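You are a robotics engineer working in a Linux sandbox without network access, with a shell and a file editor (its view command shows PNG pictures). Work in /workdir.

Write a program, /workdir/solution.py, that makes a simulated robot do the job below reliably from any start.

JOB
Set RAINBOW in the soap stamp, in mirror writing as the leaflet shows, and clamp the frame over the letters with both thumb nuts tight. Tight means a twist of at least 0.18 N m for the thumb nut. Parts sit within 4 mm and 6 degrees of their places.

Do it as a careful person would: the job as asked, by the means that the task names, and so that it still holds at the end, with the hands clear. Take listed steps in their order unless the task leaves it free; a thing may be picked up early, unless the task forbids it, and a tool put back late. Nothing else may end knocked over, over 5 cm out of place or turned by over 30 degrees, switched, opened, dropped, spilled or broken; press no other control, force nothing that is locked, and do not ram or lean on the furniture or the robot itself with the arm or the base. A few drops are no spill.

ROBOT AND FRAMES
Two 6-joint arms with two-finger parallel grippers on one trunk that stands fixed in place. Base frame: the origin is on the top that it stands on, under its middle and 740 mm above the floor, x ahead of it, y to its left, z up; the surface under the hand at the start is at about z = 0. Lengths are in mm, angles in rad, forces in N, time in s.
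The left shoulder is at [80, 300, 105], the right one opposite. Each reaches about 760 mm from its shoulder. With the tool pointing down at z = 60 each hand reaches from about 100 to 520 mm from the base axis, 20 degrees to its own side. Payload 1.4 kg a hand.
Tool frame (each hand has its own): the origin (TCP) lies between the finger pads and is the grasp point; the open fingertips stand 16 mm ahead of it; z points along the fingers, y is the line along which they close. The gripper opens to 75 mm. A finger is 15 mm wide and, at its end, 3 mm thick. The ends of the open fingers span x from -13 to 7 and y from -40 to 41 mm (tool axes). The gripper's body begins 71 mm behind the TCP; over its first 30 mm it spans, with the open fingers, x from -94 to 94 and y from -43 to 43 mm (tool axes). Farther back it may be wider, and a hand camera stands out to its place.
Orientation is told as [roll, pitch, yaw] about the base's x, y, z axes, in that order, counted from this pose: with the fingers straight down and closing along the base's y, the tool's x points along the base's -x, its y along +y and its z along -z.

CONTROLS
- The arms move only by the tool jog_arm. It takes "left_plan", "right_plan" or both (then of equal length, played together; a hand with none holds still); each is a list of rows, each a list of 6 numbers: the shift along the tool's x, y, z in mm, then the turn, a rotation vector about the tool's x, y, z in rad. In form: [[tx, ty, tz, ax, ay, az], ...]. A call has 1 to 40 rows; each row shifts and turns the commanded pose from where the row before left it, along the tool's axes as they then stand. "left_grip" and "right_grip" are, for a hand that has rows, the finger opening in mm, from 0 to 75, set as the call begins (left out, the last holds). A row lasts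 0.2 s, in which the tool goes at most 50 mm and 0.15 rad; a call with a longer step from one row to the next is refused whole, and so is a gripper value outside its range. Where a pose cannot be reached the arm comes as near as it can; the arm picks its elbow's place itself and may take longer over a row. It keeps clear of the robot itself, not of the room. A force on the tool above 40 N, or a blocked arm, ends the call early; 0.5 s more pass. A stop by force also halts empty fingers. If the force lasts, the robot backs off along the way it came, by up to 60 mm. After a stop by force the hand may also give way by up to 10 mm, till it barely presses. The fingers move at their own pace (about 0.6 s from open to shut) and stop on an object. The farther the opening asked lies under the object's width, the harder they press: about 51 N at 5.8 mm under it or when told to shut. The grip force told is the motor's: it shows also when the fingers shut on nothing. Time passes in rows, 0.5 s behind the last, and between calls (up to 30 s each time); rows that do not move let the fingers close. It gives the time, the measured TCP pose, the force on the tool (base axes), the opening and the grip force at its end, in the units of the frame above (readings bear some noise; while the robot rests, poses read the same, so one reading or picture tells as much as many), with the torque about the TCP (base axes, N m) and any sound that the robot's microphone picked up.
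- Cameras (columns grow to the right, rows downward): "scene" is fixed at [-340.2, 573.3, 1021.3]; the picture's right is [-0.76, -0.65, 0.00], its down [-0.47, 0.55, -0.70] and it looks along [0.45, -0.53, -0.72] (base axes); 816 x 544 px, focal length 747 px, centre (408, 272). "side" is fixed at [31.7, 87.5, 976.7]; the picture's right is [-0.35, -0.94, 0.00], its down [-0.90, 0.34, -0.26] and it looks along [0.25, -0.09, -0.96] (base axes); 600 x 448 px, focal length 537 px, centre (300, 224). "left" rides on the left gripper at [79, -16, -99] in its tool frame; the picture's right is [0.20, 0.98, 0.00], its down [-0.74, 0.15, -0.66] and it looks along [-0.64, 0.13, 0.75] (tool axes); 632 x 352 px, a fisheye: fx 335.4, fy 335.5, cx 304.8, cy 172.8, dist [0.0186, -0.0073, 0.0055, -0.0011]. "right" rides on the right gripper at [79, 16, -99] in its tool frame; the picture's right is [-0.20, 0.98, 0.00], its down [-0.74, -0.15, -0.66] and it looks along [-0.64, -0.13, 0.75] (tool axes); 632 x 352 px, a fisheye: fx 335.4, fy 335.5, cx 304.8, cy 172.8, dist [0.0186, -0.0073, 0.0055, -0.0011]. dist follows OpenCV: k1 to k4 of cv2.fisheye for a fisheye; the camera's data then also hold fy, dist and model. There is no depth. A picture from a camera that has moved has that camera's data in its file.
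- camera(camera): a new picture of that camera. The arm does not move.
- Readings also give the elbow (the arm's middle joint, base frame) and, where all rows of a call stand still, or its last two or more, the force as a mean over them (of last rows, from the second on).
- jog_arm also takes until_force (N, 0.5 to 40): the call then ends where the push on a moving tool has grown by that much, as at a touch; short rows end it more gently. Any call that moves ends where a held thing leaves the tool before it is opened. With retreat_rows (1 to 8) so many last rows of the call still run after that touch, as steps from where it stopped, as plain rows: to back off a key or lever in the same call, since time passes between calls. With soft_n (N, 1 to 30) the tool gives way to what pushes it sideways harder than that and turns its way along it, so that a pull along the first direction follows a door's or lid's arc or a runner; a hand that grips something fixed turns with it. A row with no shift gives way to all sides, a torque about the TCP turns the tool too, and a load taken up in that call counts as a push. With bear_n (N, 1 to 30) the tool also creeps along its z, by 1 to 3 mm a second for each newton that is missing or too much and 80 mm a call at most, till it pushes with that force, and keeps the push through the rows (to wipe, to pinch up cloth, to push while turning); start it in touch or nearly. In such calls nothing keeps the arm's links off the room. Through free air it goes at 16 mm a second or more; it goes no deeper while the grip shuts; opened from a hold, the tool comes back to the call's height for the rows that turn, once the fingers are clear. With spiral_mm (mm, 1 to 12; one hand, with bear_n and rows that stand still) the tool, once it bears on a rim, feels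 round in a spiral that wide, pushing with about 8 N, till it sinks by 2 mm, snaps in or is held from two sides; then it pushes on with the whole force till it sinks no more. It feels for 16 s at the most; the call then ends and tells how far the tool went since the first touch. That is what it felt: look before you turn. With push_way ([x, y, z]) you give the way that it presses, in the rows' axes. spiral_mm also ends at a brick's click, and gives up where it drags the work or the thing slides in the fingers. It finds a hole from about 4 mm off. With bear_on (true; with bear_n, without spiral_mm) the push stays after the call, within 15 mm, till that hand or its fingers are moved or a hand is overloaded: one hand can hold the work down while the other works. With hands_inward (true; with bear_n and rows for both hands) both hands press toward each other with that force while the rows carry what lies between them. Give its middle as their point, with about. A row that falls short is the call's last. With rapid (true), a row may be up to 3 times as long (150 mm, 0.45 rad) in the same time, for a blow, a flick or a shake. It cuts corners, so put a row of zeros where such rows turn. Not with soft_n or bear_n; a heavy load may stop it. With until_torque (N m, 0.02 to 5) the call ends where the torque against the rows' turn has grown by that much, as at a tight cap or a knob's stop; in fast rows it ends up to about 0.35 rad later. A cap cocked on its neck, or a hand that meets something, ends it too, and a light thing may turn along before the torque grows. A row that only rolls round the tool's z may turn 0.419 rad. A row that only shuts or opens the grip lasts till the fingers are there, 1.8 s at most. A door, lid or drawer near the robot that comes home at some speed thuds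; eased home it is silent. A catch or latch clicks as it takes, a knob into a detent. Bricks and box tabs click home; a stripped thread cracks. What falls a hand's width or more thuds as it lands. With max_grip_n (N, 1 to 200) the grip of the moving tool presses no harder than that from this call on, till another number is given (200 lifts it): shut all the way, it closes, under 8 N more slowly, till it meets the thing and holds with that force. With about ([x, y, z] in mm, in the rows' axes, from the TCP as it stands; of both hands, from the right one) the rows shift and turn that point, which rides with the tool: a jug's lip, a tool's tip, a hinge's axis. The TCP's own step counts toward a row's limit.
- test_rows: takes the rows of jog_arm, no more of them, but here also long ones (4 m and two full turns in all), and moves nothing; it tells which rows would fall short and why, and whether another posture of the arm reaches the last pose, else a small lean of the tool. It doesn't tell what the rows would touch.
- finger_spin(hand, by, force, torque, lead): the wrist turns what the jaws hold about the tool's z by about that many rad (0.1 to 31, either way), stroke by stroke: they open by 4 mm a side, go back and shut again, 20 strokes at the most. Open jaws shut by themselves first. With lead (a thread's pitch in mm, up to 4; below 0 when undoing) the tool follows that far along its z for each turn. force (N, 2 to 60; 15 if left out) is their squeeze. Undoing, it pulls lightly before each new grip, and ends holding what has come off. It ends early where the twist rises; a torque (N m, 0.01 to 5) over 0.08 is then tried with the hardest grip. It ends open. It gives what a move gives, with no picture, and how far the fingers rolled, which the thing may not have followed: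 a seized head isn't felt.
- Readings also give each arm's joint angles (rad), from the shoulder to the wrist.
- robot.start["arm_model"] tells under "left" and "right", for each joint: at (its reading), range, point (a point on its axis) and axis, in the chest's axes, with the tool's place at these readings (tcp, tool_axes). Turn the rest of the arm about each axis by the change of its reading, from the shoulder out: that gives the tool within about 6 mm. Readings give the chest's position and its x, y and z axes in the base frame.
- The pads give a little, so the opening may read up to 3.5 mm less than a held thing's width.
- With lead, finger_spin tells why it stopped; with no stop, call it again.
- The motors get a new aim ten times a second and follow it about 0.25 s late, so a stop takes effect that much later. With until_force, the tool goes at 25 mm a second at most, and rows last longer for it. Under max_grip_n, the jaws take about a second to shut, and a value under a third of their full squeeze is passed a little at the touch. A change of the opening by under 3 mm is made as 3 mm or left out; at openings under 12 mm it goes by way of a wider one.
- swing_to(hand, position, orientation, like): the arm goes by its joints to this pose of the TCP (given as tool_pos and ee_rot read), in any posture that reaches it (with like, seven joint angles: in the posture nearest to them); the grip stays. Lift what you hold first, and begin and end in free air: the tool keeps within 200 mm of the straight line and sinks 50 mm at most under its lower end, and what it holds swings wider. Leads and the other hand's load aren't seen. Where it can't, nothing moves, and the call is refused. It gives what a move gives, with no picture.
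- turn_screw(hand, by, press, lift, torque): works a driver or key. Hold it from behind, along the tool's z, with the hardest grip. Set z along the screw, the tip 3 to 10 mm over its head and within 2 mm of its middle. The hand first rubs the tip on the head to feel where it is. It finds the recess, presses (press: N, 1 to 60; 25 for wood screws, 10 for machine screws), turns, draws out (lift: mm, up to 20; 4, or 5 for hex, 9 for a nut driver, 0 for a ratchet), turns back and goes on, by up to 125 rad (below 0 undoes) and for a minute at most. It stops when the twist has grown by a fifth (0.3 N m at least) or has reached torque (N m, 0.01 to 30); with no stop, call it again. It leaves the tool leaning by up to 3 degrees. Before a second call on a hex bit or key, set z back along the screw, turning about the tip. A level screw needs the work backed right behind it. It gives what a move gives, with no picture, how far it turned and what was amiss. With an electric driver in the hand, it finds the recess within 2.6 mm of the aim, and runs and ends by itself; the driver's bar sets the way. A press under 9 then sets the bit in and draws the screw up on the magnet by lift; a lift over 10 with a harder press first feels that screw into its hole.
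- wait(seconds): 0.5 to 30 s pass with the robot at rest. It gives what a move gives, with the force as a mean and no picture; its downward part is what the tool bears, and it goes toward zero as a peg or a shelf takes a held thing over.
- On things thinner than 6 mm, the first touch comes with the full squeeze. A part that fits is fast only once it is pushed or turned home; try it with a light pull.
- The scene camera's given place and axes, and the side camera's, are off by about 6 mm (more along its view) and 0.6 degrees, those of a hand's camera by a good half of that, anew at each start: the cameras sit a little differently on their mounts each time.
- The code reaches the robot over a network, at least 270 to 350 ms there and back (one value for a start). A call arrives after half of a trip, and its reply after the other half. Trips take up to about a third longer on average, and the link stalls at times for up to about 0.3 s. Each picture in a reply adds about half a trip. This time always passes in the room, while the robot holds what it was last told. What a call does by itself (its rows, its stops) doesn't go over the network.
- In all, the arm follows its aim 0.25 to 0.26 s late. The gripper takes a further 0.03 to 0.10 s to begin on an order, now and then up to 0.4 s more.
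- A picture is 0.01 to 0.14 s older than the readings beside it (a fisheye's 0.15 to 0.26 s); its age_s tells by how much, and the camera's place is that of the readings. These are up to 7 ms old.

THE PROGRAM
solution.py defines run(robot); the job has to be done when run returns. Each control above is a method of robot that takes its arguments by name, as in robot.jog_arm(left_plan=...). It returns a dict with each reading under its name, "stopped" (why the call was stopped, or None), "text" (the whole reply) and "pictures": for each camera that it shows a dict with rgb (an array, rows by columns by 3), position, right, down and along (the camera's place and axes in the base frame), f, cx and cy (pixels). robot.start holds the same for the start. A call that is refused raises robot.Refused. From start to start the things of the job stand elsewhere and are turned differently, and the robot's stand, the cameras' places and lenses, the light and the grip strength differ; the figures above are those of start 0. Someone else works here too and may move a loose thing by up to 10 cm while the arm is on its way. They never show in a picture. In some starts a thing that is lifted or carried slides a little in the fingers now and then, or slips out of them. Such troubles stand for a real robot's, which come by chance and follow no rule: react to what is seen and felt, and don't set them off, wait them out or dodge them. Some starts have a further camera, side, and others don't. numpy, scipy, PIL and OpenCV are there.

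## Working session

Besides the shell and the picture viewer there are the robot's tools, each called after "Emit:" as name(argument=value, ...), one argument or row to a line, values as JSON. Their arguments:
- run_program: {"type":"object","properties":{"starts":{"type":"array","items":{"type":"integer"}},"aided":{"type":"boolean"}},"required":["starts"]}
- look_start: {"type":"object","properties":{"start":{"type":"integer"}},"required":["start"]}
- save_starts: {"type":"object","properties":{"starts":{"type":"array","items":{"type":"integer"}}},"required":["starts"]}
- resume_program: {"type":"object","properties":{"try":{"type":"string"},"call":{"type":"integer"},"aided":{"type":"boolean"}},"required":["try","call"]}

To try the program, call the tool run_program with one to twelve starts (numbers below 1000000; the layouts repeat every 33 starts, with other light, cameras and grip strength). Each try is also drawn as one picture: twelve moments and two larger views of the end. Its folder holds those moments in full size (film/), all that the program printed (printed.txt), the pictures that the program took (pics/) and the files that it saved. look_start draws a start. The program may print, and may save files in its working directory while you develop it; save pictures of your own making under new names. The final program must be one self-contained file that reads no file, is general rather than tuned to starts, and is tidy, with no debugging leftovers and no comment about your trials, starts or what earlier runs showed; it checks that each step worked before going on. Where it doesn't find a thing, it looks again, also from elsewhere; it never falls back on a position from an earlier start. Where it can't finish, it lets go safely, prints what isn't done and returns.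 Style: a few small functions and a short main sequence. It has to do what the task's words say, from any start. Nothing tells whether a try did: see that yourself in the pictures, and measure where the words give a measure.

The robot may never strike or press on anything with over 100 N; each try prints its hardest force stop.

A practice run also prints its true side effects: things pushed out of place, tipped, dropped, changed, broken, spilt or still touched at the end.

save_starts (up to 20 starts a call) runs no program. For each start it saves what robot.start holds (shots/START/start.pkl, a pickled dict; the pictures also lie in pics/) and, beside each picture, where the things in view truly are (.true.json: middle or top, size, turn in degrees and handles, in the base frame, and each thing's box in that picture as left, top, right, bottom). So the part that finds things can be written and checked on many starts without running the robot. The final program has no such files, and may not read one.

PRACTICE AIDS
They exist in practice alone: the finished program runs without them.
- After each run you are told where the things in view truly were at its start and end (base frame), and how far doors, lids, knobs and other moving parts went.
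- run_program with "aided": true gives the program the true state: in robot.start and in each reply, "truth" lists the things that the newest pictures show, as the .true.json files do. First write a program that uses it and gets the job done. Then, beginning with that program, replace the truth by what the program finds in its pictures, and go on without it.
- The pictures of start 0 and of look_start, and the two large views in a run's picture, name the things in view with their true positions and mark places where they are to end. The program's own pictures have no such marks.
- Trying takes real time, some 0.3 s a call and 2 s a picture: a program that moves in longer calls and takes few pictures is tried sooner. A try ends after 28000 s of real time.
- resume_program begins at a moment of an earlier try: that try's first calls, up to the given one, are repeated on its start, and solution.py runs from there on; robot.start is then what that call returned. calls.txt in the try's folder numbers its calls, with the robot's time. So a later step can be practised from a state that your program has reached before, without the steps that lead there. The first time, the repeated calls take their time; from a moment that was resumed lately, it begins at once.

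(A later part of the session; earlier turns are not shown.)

```bash
cd /workdir; cat src/d_arm.py; cat w/t37.py; cat w/lib.py; cat w/resume.py; cat w/nutlog.sh
```

```text
# ---------------------------------------------------------------- belief and arms

class Trouble(Exception):
    """A step did not work out. The cost is how many attempts that counts for."""
    cost = 1


class Blocked(Trouble):
    """The robot's own body is in the way; nothing has moved."""
    cost = 0.2


class Lost(Trouble):
    """A thing was searched for in vain."""
    cost = 5


class Belief:
    """One Gaussian over all that is not known exactly (a Kalman filter), in parts of six numbers."""

    def __init__(self):
        self.x, self.cov = np.zeros(0), np.zeros((0, 0))

    def add(self, sigma, mean=0):
        self.x, self.cov = np.pad(self.x, (0, 6)), np.pad(self.cov, (0, 6))
        part = slice(len(self.x) - 6, len(self.x))
        self.reset(part, sigma)
        self.x[part] = mean
        return part

    def reset(self, part, sigma, keep=0.0):
        self.x[part] *= keep
        self.cov[part] *= keep
        self.cov[:, part] *= keep
        self.cov[part, part] += (1 - keep ** 2) * np.diag(np.square(sigma))

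    def loosen(self, part, sigma):
        self.cov[part, part] += np.diag(np.square(sigma))

    def linearise(self, place, x):
        places = place(x + np.eye(len(x) + 1, len(x)) * 1e-4)
        return places[-1], untwist(inv(places[-1]) @ places[:-1]).T * 1e4

    def weigh(self, x, rate, firmness, pull):
        """The state and covariance after a measurement with these normal equations, linearised at x,
        and how surprising it is."""
        spread = rate @ self.cov @ rate.T
        mix = inv(np.eye(6) + firmness @ spread)
        push, gain = mix @ (pull + firmness @ rate @ (x - self.x)), self.cov @ rate.T
        cov = self.cov - gain @ mix @ firmness @ gain.T
        return self.x + gain @ push, (cov + cov.T) / 2, push @ spread @ push


FRICTION = np.array([9, 19, 18, 19, 20, 16]) * 1e-3    # how far each joint trails its aim
LOADED = np.array([0, 5.5, 0, 0, 0, 0]) * 1e-5    # and how much farther for each mm of reach beyond 280
BACKLASH = np.array([3.5, 1.7, 0, 2.6, 2.6, 1.7]) * 1e-3
SAG = np.array([0, 2, 1, 0, 0, 0]) * 1e-3
JITTER = np.array([1.3, 1.3, 1.3, 2, 2, 2]) * 1e-3


class Arm:
    """Moves an arm by its true pose: the readings, corrected by errors that the belief learns from pictures."""

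    def __init__(self, robot, side, belief):
        self.robot, self.side, self.belief = robot, side, belief
        self.sign = 1 if side == "right" else -1
        self.mirror = np.array([self.sign, 1, 1, 1, self.sign, self.sign])
        self.base = pose((60, -300 * self.sign, 105))
        self.offsets = belief.add(np.array([0.5, 0.7, 0.9, 3, 2.5, 3.5]) * DEG, np.array([0, 0.4, 0.3, 0, 0, 0]) * DEG)
        self.footing = belief.add([1.5, 2, 2.5, 0.008, 0.01, 0.004], [-2, 0, 4, 0, -DEG, 0])
        self.lens = belief.add([2.5, 2.5, 4.5, 0.005, 0.005, 0.005])
        self.jitter = belief.add(JITTER)
        self.aim, self.adrift, self.held, self.casts = None, True, None, []
        self.band, self.sag, self.short = FRICTION + BACKLASH, SAG, 0
        self.read(robot.start)
        self.first, self.mount = self.q, inv(self.base @ forward(self.q)) @ camera_pose(robot.start["pictures"][side])

    def read(self, reply):
        self.reply, self.opening = reply, reply[self.side + "_opening"]
        turned = Rotation.from_euler("xyz", reply[self.side + "_ee_rot"]).as_rotvec()
        self.locate(pose(reply[self.side + "_tool_pos"], turned) @ DOWN)

    def locate(self, reading):
        q = inverse(inv(self.base) @ reading)
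        self.aim = q if self.aim is None else self.aim
        self.q = q - BACKLASH * np.tanh((self.aim - q) / 0.006)

    def origin(self, x):
        """The arm's own frame. Whatever the joints' offsets, the tool starts near where it is read."""
        read, shifted = (forward(self.first + offsets)[..., :3, 3] for offsets in (0, x[..., self.offsets]))
        return self.base @ pose(read) @ twist(x[..., self.footing]) @ pose(-shifted)

    def tool(self, q=None, x=None):
        q, x = self.q if q is None else q, self.belief.x if x is None else x
        return self.origin(x) @ forward(q + x[..., self.offsets] + x[..., self.jitter])

    def pose(self, x=None):
        return self.tool(x=x)

    def solve(self, places):
        x = self.belief.x
        return inverse(inv(self.origin(x)) @ places) - x[self.offsets] - x[self.jitter]

    def leeway(self, q):
        """How far joint angles stay within their limits, with room for the aim to lead them."""
        return np.minimum(q - LOW, HIGH - q).min(-1) - 0.05

    def elbow_room(self, q):
        """About how much nearer the hand and its camera may come to the upper arm."""
        hand = hand_points(34)[hand_points(34)[:, 0] < 60]
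        points = carry(inv(forward(q, 2)) @ forward(q), np.vstack([self.mount[:3, 3], hand]))
        apart = norm(points - points.clip(-LINKS[2, :3, 3], 0), axis=-1)
        return np.minimum(apart[:, 0] - 58, apart[:, 1:].min(1) - 43)

    def outward(self, place):
        """The level direction from the arm's foot to a pose."""
        return unit((place - self.base)[..., :3, 3] * (1, 1, 0))

    def raised(self, places, heights):
        """Joint angles for poses lifted straight up; the tool leans outward where the wrist needs that."""
        places = pose(np.multiply.outer(heights, Z)) @ places
        for _ in range(10):
            q = self.solve(places)
            over = np.maximum(q[..., 3] - HIGH[3] + 0.05, 0)[..., None]
            if over.max() < 0.005:
                break
            lean = np.stack([np.sin(q[..., 0]), -np.cos(q[..., 0]), 0 * q[..., 0]], -1) * np.minimum(over * 0.4, 0.15)
            places = pose(places[..., :3, 3], lean) @ pose(-places[..., :3, 3]) @ places
        return q

    def rows(self, aims):
        """Rows for jog_arm that lead through these joint aims. Each makes up for the rounding of the one before."""
        aims = np.vstack([self.aim, aims])
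        counts = np.ceil(abs(np.diff(aims, axis=0)) @ (0.55, 0.55, 0.5, 0.3, 0.25, 0.1) / 0.045
                         + 1e-6).clip(np.ceil(abs(np.diff(aims, axis=0)).sum(1) / 0.145))
        places = forward(np.vstack([aims[:1]] + [np.linspace(a, b, int(n) + 1)[1:]
                                                 for a, b, n in zip(aims, aims[1:], counts)]))
        rows, sent = [], places[0]
        for place in places[1:]:
            rows.append([round(float(value), 1 if i < 3 else 4) for i, value in enumerate(untwist(inv(sent) @ place))])
            sent = sent @ twist(np.array(rows[-1]))
        self.aim = inverse(sent)
        return rows

    def play(self, aims, rest=2, grip=None, **options):
        aims = np.clip(aims, LOW + 0.003, HIGH - 0.003)
        rows = self.rows(aims) + [[0] * 6] * rest
        if grip is not None:
            options[self.side + "_grip"] = float(np.clip(grip, 0, 75))
        for i in range(0, len(rows), 40):
            try:
                reply = self.robot.jog_arm(**{self.side + "_plan": rows[i:i + 40]}, **options)
            except self.robot.Refused as refusal:
                reply = dict(self.robot.wait(seconds=0.5), stopped=refusal)
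            if reply["stopped"] or "short by" in reply["text"]:
                self.resume(reply)
                raise Trouble(f"the {self.side} arm was stopped: {reply['stopped'] or 'out of reach'}")
        self.read(reply)

    def resume(self, reply):
        """Takes up a reply after which the arm's aim is known only roughly."""
        self.aim, self.adrift, self.short = None, True, 0
        self.read(reply)

    def realign(self):
        """In free air: sets the aim to a known value again."""
        q, s = np.clip(self.q, LOW + 0.03, HIGH - 0.03), self.sign
        place = self.base @ forward(q)
        angles = Rotation.from_matrix((place @ DOWN)[:3, :3]).as_euler("xyz")
        with suppress(self.robot.Refused):
            reply = self.robot.swing_to(hand=self.side, position=place[:3, 3].tolist(), orientation=angles.tolist(),
                                        like=[s * q[0], q[1], 0, q[2], q[3], np.pi / 2 + s * q[4], s * q[5]])
            self.aim, self.adrift = q, False
            self.read(reply)

    def friction(self, q):
        return self.band + LOADED * (norm(forward(q)[:2, 3]) - 280)

    def leading(self, path):
        """The aims that lead the joints along a path: each is ahead of it by the joint's friction."""
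        lead, aims = self.aim + self.sag - self.q, []
        for before, q in zip(np.vstack([self.q, path]), path):
            band = self.friction(q)
            lead = np.clip(lead + 15 * (q - before), -band, band)
            aims.append(q + lead - self.sag)
        return np.clip(aims, LOW + 0.003, HIGH - 0.003)

    def manages(self, path):
        """Asks the robot whether the arm can follow a joint path without meeting the robot itself."""
        aims = self.leading(path)[::-1][::len(path) // 40 + 1][::-1]
        places = forward(np.vstack([self.aim, aims]))
        rows = untwist(inv(places[:-1]) @ places[1:]).round(4).tolist()
        with suppress(self.robot.Refused):
            return "short" not in self.robot.test_rows(**{self.side + "_plan": rows})["text"]

    def follow(self, path, **options):
        moving = abs(path[-1] - self.q) > 0.01
        self.play(self.leading(path), **options)
        self.short = (path[-1] - self.q).clip(-0.015, 0.015) * moving

    def learn(self):
        """After a move through free air: corrects the joints' sag and friction by how far each fell short."""
        self.band = self.band + 0.075 * self.short * np.sign(self.aim + self.sag - self.q)
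        self.sag, self.short = self.sag - 0.25 * self.short, 0

    def glide(self, *places, step=4, **options):
        """Moves the tool in straight lines through the poses, about step mm a row."""
        ways = [between(a, b, 1 + int(norm(untwist(inv(a) @ b) * (1, 1, 1, 60, 60, 60)) / step))
                for a, b in zip((self.tool(), *places), places)]
        self.follow(self.raised(np.vstack(ways), 0), **options)

    def settle(self, place):
        """In free air: corrects each joint's aim, by way of its friction, until the tool rests at a pose."""
        goal = self.raised(place, 0)
        self.learn()
        for _ in range(4):
            miss, lead = goal - self.q, self.aim + self.sag - self.q
            if alike(self.tool(), self.tool(goal), 0.8, 0.008):
                break
            lead = np.sign(miss) * np.maximum(np.sign(miss) * lead, 0.9 * self.friction(goal))
            self.play([np.where(abs(miss) > 0.0015, self.q + 0.8 * miss + lead - self.sag, self.aim)])

    def grip(self, opening, force=200):
        """Sets the fingers; the arm stops pressing on anything."""
        self.follow([self.q], rest=9, grip=opening, max_grip_n=force)

    def view(self):
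        picture = self.robot.camera(camera=self.side)["pictures"][self.side]
        self.locate(camera_pose(picture) @ inv(self.mount))
        self.belief.reset(self.jitter, JITTER, keep=0.6)
        self.casts.append(np.median(hue(np.float32(picture["rgb"][:120])), axis=(0, 1)))
        q = self.q
        return View(picture, lambda x: self.tool(q, x) @ self.mount @ twist(x[..., self.lens]),
                    np.median(self.casts, axis=0))
# is there a spot to roll a nut over, for each arm, in recorded layouts
from lib import *
import core,fake
exec(open('/workdir/src/z_debug.py').read().split('def get_state')[1].join(['def get_state','']).split('_look, _mount')[0])
at=lambda lean,height:pose(height * Z, lean * DEG * Y) @ DOWN @ pose(-10 * Z)
def swing_spots(world, arm, tools):
    x, y, yaw = grid(np.arange(90, 420, 20), np.arange(-320, 330, 20), np.arange(0, 360, 20) * DEG).T
    spots = pose(np.c_[x, y, 0 * x], np.outer(yaw, Z))
    q = arm.solve(spots[:, None] @ tools)
    ease = np.min([arm.leeway(q), CRAMPED - q[..., 2], q[..., 2] - 0.8, 1.5 - abs(q[..., 0])], (0, 2))
    ok = (ease > 0) & (gaps(world, carry(spots, disc(30, 2, 10)), [arm.held]) > 0)
    points = np.vstack(carry(tools, hand_points(40)))
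    room = gaps(world, carry(spots[ok], points[points[:, 2] < 130]), [arm.held])
    worth = np.minimum(room, 60 * ease[ok])
    return ok.sum(), (worth > 4).sum(), worth.max().round(1), spots[ok][worth.argmax()][:2, 3]
print(len(hand_points(40)))
seen=set()
for d in sorted(glob.glob('/workdir/runs/05[0136]*'))+sorted(glob.glob('/workdir/runs/04[5-8]*')):
    n=int(d.split('start')[1])%33
    m=pickle.load(open(d+'/states.pkl','rb'))[1]
    if n in seen or not m or 'nut 1' not in m: continue
    seen.add(n);call,state=m['nut 1']
    class R: start=fake.fat(pickle.load(open(d+'/log.pkl','rb'))[0][2])
    w=World(R);set_state(w,state);t0=time.time()
    w.nuts[0].holder=w.arms[0]
    print(n,[(r.round(1),s[:2,3].tolist()) for r,s in (roomiest(w,a,np.array([at(0,8),at(-42,7),at(38,12)])) for a in w.arms)],round(time.time()-t0,1))
import pickle,sys,os,glob,time
SRC=''.join(open(f).read() for f in sorted(glob.glob('/workdir/src/[a-y]_*.py')))
open('/workdir/w/core.py','w').write(SRC)
from core import *
from truth import truth
np.set_printoptions(linewidth=200,suppress=True,precision=2)
def bgr(im,g=1.0): return np.clip(im[...,::-1].astype(float)*g,0,255).astype(np.uint8)
def sheet(ims,cols,out='/workdir/w/a.png'):
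    ims=[i if i.ndim==3 else cv2.cvtColor(i,cv2.COLOR_GRAY2BGR) for i in ims];H=max(i.shape[0] for i in ims);W=max(i.shape[1] for i in ims)
    ims=[cv2.copyMakeBorder(i,0,H-i.shape[0],0,W-i.shape[1],0) for i in ims]
    while len(ims)%cols: ims.append(np.zeros_like(ims[0]))
    cv2.imwrite(out,np.vstack([np.hstack(ims[i:i+cols]) for i in range(0,len(ims),cols)]))
def start(st): return pickle.load(open(f'/workdir/shots/{st}/start.pkl','rb'))
PAL=np.array([(0,0,255),(0,140,255),(0,230,230),(0,200,0),(200,200,0),(255,50,0),(200,0,160),(120,200,255),(30,50,70),(0,0,0),(255,255,255),(110,90,90),(150,110,170)])
def classes(v): return np.clip(np.einsum('kij,kc->ijc',v.maps,PAL),0,255).astype(np.uint8)
def dots(im,px,c,s=1,r=12):
    for p in px:
        if np.abs(p).max()<3000: cv2.circle(im,(int(((p[0]+.5)*s-.5)*16),int(((p[1]+.5)*s-.5)*16)),r,c,-1,cv2.LINE_AA,4)
# python resume.py RUN NAME : builds solution.py so that it goes on at that mount of that run
import sys,glob,pickle,zlib,base64,os
d=sorted(glob.glob(f'/workdir/runs/{sys.argv[1]}*'))[0];name=sys.argv[2]
call,state=pickle.load(open(d+'/states.pkl','rb'))[1][name]
start=pickle.load(open(d+'/log.pkl','rb'))[0][2]
start=dict(start,pictures={c:{k:v for k,v in p.items() if k!='rgb'} for c,p in start['pictures'].items()})
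blob=base64.b85encode(zlib.compress(pickle.dumps((name,call,state,start)))).decode()
os.system('sh /workdir/w/build.sh')
open('/workdir/solution.py','a').write(f'\nimport zlib, base64\nDBG["resume"] = pickle.loads(zlib.decompress(base64.b85decode({blob!r})))\n')
print(os.path.basename(d),'call',call,len(blob))
for extra in sys.argv[3:]: open('/workdir/solution.py','a').write(extra+'\n')
sed -n '/mount nut/,$p' /workdir/runs/$1*/dbg.txt | sed -E 's/(stamp|rack|frame|[RAINBOW])(!!)? [-.0-9m/]+ ?//g; s/\[[+-][.0-9]+\] ?//g' | grep -v -E "^(hold|tap)" | cut -c1-170 | head -${2:-60}
python - $1 <<'PY'
import pickle,sys,glob
log=pickle.load(open(glob.glob(f'/workdir/runs/{sys.argv[1]}*/log.pkl')[0],'rb'));seen=set()
for i,(n,k,r) in enumerate(log):
    if isinstance(r,dict):
        for x in r.get('truth',[]):
            key=(*[round(c/4) for c in x['centre']],round(x['tilt']/20)) if 'nut' in x['name'] else None
            if key and key not in seen and x['centre'][2]<15: seen.add(key);print(i,x['centre'],x['tilt'])
PY
```

```bash
cd /workdir/w; sh nutlog.sh 059 90; cat t33.py | head -40
```

```text
==== mount nut 1 at call 307
plan nut 1 right 374 direct cost=2.1 skew=0 direct=2.1 least=1.6 tool=[[-0.0, -0.0, -1.0], [0.0, 0.0, 18.0]]
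#0 c314 look r [387. -43.  74.] ['nut 1']: nut 1!! .00m.01/1/.00/0 ?nut 1[415,-7].78 nut 1 .79m.74/.96/.90/2
trouble nut 1 is not where it was
plan nut 1 right 496 [230.  90.   0.] cost=5.9 skew=0 direct=inf least=1.6 tool=[[-0.1, 0.1, -1.0], [1.3, -1.1, 17.8]]
#1 c317 look r [408.  -1.  69.] ['nut 1']: nut 1 .95m.82/1/.68/1
grip nut 1 [-1.09 -0.5  -0.74  0.    0.01  0.  ] [-0.9, 0.4, 3.6]
#2 c328 look r [225.  95.  50.] ['nut 1']: nut 1 .80m.70/.94/.91/7 nut 2 .78m.58/.43/.95/2
#3 c332 look r [234.  96.  67.] ['nut 1']: nut 1 .93m.80/1/.78/1 nut 2 .59m.53/.54/.92/2
plan nut 1 right 464 direct cost=1.9 skew=0 direct=1.9 least=1.6 tool=[[0.0, -0.0, -1.0], [-0.0, 0.0, 18.0]]
#4 c335 look r [235.  92.  71.] ['nut 1']: nut 1 .90m.78/1/.76/0
grip nut 1 [-0.09  1.1  -0.21 -0.   -0.   -0.  ] [-0.8, 1.2, 6.7]
   c344 jog_arm: stopped in row 7 (right hand): the held thing left the tool; the commanded pose is now the measured one | stopped in row 7 (right hand): the held thing l
trouble the right arm was stopped: stopped in row 7 (right hand): the held thing left the tool; the commanded pose is now the measured one
#5 c354 look l [230.  87. 123.] ['nut 1']: ?nut 1[231,96].81 nut 1 .88m.80/1/.90/2
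plan nut 1 right 254 direct cost=1.8 skew=0 direct=1.8 least=1.6 tool=[[-0.0, 0.0, -1.0], [0.0, -0.0, 18.0]]
#6 c361 look r [233.  96.  73.] ['nut 1']: nut 1 .85m.77/1/.70/1
grip nut 1 [-0.59  0.8  -0.19 -0.   -0.    0.  ] [0.5, -1.1, 6.6]
#7 c372 look r [ 218. -177.   86.] ['nut 1', 'stamp', 'frame']: nut 1 .63m.63/.98/.89/6 
#8 c374 look r [ 217. -178.   66.] ['nut 1', 'stamp', 'frame']: nut 1 .70m.65/.98/.89/0 
borne 2.7 -6.0 [-0.5, -0.6, 5.6]
turn over [(4.2, array([190., 100.])), (14.4, array([330., 200.]))]
#9 c399 look r [141.  75.  51.] ['nut 1']: nut 1 .62m.60/.98/.92/0 nut 2 .75m.60/.54/.74/4
#10 c403 look r [146.  73.  69.] ['nut 1']: nut 1 .83m.74/1/.71/1 nut 2 .76m.68/.74/.71/3
#11 c410 look l [139.  68.  83.] ['nut 1']: nut 1 .76m.73/1/.86/1 nut 2 .92m.77/.95/.86/3
grip nut 1 [-2.02 -1.67  0.28  0.01 -0.   -0.01] [0.1, -1.8, 0.8]
rolling 24.1 [-3.04  1.77 -4.81 -0.    0.    0.01] [-1.0, -0.1, 5.1]
rolled 24.0 [ 6.8   0.69 -4.27  0.    0.01 -0.  ] [-4.3, 0.6, 6.9]
rolling 24.8 [ 2.3  -1.73 -2.2   0.01  0.01 -0.01] [0.6, 0.2, 4.4]
rolled 24.8 [ 1.39 -0.34 -3.62  0.01  0.    0.  ] [-4.0, 0.0, 4.2]
trouble a nut was upside down
#12 c458 look l [334. 200. 115.] ['nut 1']: ?nut 1[334,206].82 nut 1 .93m.81/1/.81/2
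plan nut 1 left 524 [230.  90.   0.] cost=6.2 skew=0 direct=inf least=1.6 tool=[[0.0, -0.0, -1.0], [-0.0, 0.0, 18.0]]
#13 c461 look l [336. 208.  73.] ['nut 1']: nut 1 .87m.78/1/.86/0 nut 2 .80m.72/.95/.92/0
grip nut 1 [-0.16 -0.5   0.57 -0.    0.   -0.  ] [-0.4, -0.4, 7.9]
   c470 jog_arm: stopped in row 9 (left hand): the held thing left the tool; the commanded pose is now the measured one | stopped in row 9 (left hand): the held thing lef
trouble the left arm was stopped: stopped in row 9 (left hand): the held thing left the tool; the commanded pose is now the measured one
#14 c477 look l [337. 210. 113.] ['nut 1']: ?nut 1[345,239]L.77 nut 1 .83m.74/1/.80/0
trouble no way to take nut 1
#15 c480 look l [352. 245. 113.] ['nut 1']: ?nut 1[346,238]L.79 nut 1 .81m.72/1/.73/0
trouble no way to take nut 1
#16 c483 look l [347. 243. 113.] ['nut 1']: ?nut 1[345,239]L.79 nut 1 .79m.72/1/.82/0
trouble no way to take nut 1
#17 c486 look l [349. 240. 114.] ['nut 1']: ?nut 1[346,238]L.80 nut 1 .85m.76/1/.75/1
trouble no way to take nut 1
#18 c489 look l [350. 241. 114.] ['nut 1']: ?nut 1[346,238]L.76 nut 1!! .82m.72/1/.59/1 ?nut 1[349,238]L.73 nut 1 .80m.73/1/.72/1
plan nut 1 left 154 [320.  90.   0.] cost=6.7 skew=0 direct=inf least=1.6 tool=[[-0.1, 0.7, -0.7], [1.2, -6.6, 15.4]]
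#19 c492 look l [356. 248.  75.] ['nut 1']: nut 1 .77m.69/1/.57/3 ?nut 1[346,238]L.78 nut 1 .89m.76/1/.78/0
trouble nut 1 is not where it was
trouble no way to take nut 1
#20 c495 look l [352. 241. 115.] ['nut 1']: ?nut 1[346,238]L.80 nut 1 .87m.77/1/.76/0
trouble no way to take nut 1
#21 c498 look l [351. 240. 114.] ['nut 1']: ?nut 1[345,239]L.79 nut 1 .83m.75/1/.75/0
trouble no way to take nut 1
#22 c501 look l [350. 240. 114.] ['nut 1']: ?nut 1[345,238]L.78 nut 1 .81m.75/1/.76/0
trouble no way to take nut 1
#23 c504 look l [351. 240. 116.] ['nut 1']: ?nut 1[345,239]L.77 nut 1 .83m.75/1/.85/0
trouble no way to take nut 1
#24 c507 look l [351. 240. 117.] ['nut 1']: ?nut 1[345,239]L.80 nut 1 .84m.76/1/.86/0
trouble no way to take nut 1
failed Traceback (most recent call last):
  File "solution.py", line 1722, in run
    step(world)
    ~~~~^^^^^^^
  File "solution.py", line 1693, in start_nuts
    start_nut(world, nut, x)
    ~~~~~~~~~^^^^^^^^^^^^^^^
  File "solution.py", line 1688, in start_nut
    mount(world, nut, pose((x, 0, 37), np.outer(np.arange(0, 360, 20) * DEG, Z)), set_nut, 3 * DEG)
    ~~~~~^^^^^^^^^^^^^^^^^^^^^^^^^^^^^^^^^^^^^^^^^^^^^^^^^^^^^^^^^^^^^^^^^^^^^^^^^^^^^^^^^^^^^^^^^^
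  File "solution.py", line 1821, in mount
    return _mount(w, thing, *a, **k)
  File "solution.py", line 1602, in mount
    raise Trouble(f"{thing.name} could not be put in its place")
<run_path>.Trouble: nut 1 could not be put in its place

0 [387.0, -42.0, 6.0] 0
0 [156.0, 137.0, 6.0] 0
305 [416.0, -6.0, 6.0] 180
329 [232.0, 92.0, 7.0] 177
344 [235.0, 94.0, 6.0] 180
400 [143.0, 75.0, 7.0] 177
418 [142.0, 73.0, 6.0] 180
423 [330.0, 202.0, 6.0] 179
432 [333.0, 195.0, 14.0] 117
433 [331.0, 194.0, 14.0] 101
434 [330.0, 198.0, 14.0] 100
435 [329.0, 197.0, 14.0] 100
439 [328.0, 200.0, 12.0] 90
447 [332.0, 198.0, 13.0] 90
449 [332.0, 202.0, 13.0] 28
450 [336.0, 202.0, 13.0] 28
451 [329.0, 202.0, 11.0] 28
453 [333.0, 202.0, 9.0] 28
454 [336.0, 204.0, 6.0] 0
470 [355.0, 230.0, 13.0] 89
471 [354.0, 238.0, 12.0] 90
from lib import *
import core,fake
d=sorted(glob.glob(f'/workdir/runs/{sys.argv[1]}*'))[0];name=sys.argv[2]
exec(open('/workdir/src/z_debug.py').read().split('def get_state')[1].join(['def get_state','']).split('_look, _mount')[0])
call,state=pickle.load(open(d+'/states.pkl','rb'))[1][name]
class R: start=fake.fat(pickle.load(open(d+'/log.pkl','rb'))[0][2])
w=World(R);set_state(w,state);t=[t for t in w.things if t.name==name][0]
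t.put(rested(t.shape,t.pose()),STANDING)
for th in w.things: print(th.name, th.middle().round(1), th.pose()[:3,0].round(2), th.sure, th.holder and th.holder.name)
x=STUD if name=='nut 1' else -STUD
goals=w.stamp.pose()@pose((x, 0, 37), np.outer(np.arange(0, 360, 20) * DEG, Z))
tools,widths,costs=grasps(t.shape)
fit = (-tools[:, 2, 2] > np.cos(3*DEG)) & (costs < SHALLOW)
e0=efforts(w,t,goals,np.where(fit,0,np.inf),());e1=efforts(w,t,goals,np.where(fit,0,np.inf),(-6,SLACK))
for a,arm in enumerate(w.arms):
    print(arm.side,np.isfinite(e0[:,a]).sum(),np.isfinite(e1[:,a]).sum())
    g=np.nonzero(fit)[0][0]
    for p in range(len(goals)):
        h=goals[p]@tools[g];pts=carry(h,hand_points(widths[g]+SLACK));gp=gaps(w,pts[:,None],[t]);k=gp.argmin()
        print('  ',p,e0[p,a,g].round(1),e1[p,a,g].round(1),'cam',h[:3,0].round(2),'q',arm.solve(h).round(2),'gap',gp.min().round(1),pts[k].round())
```

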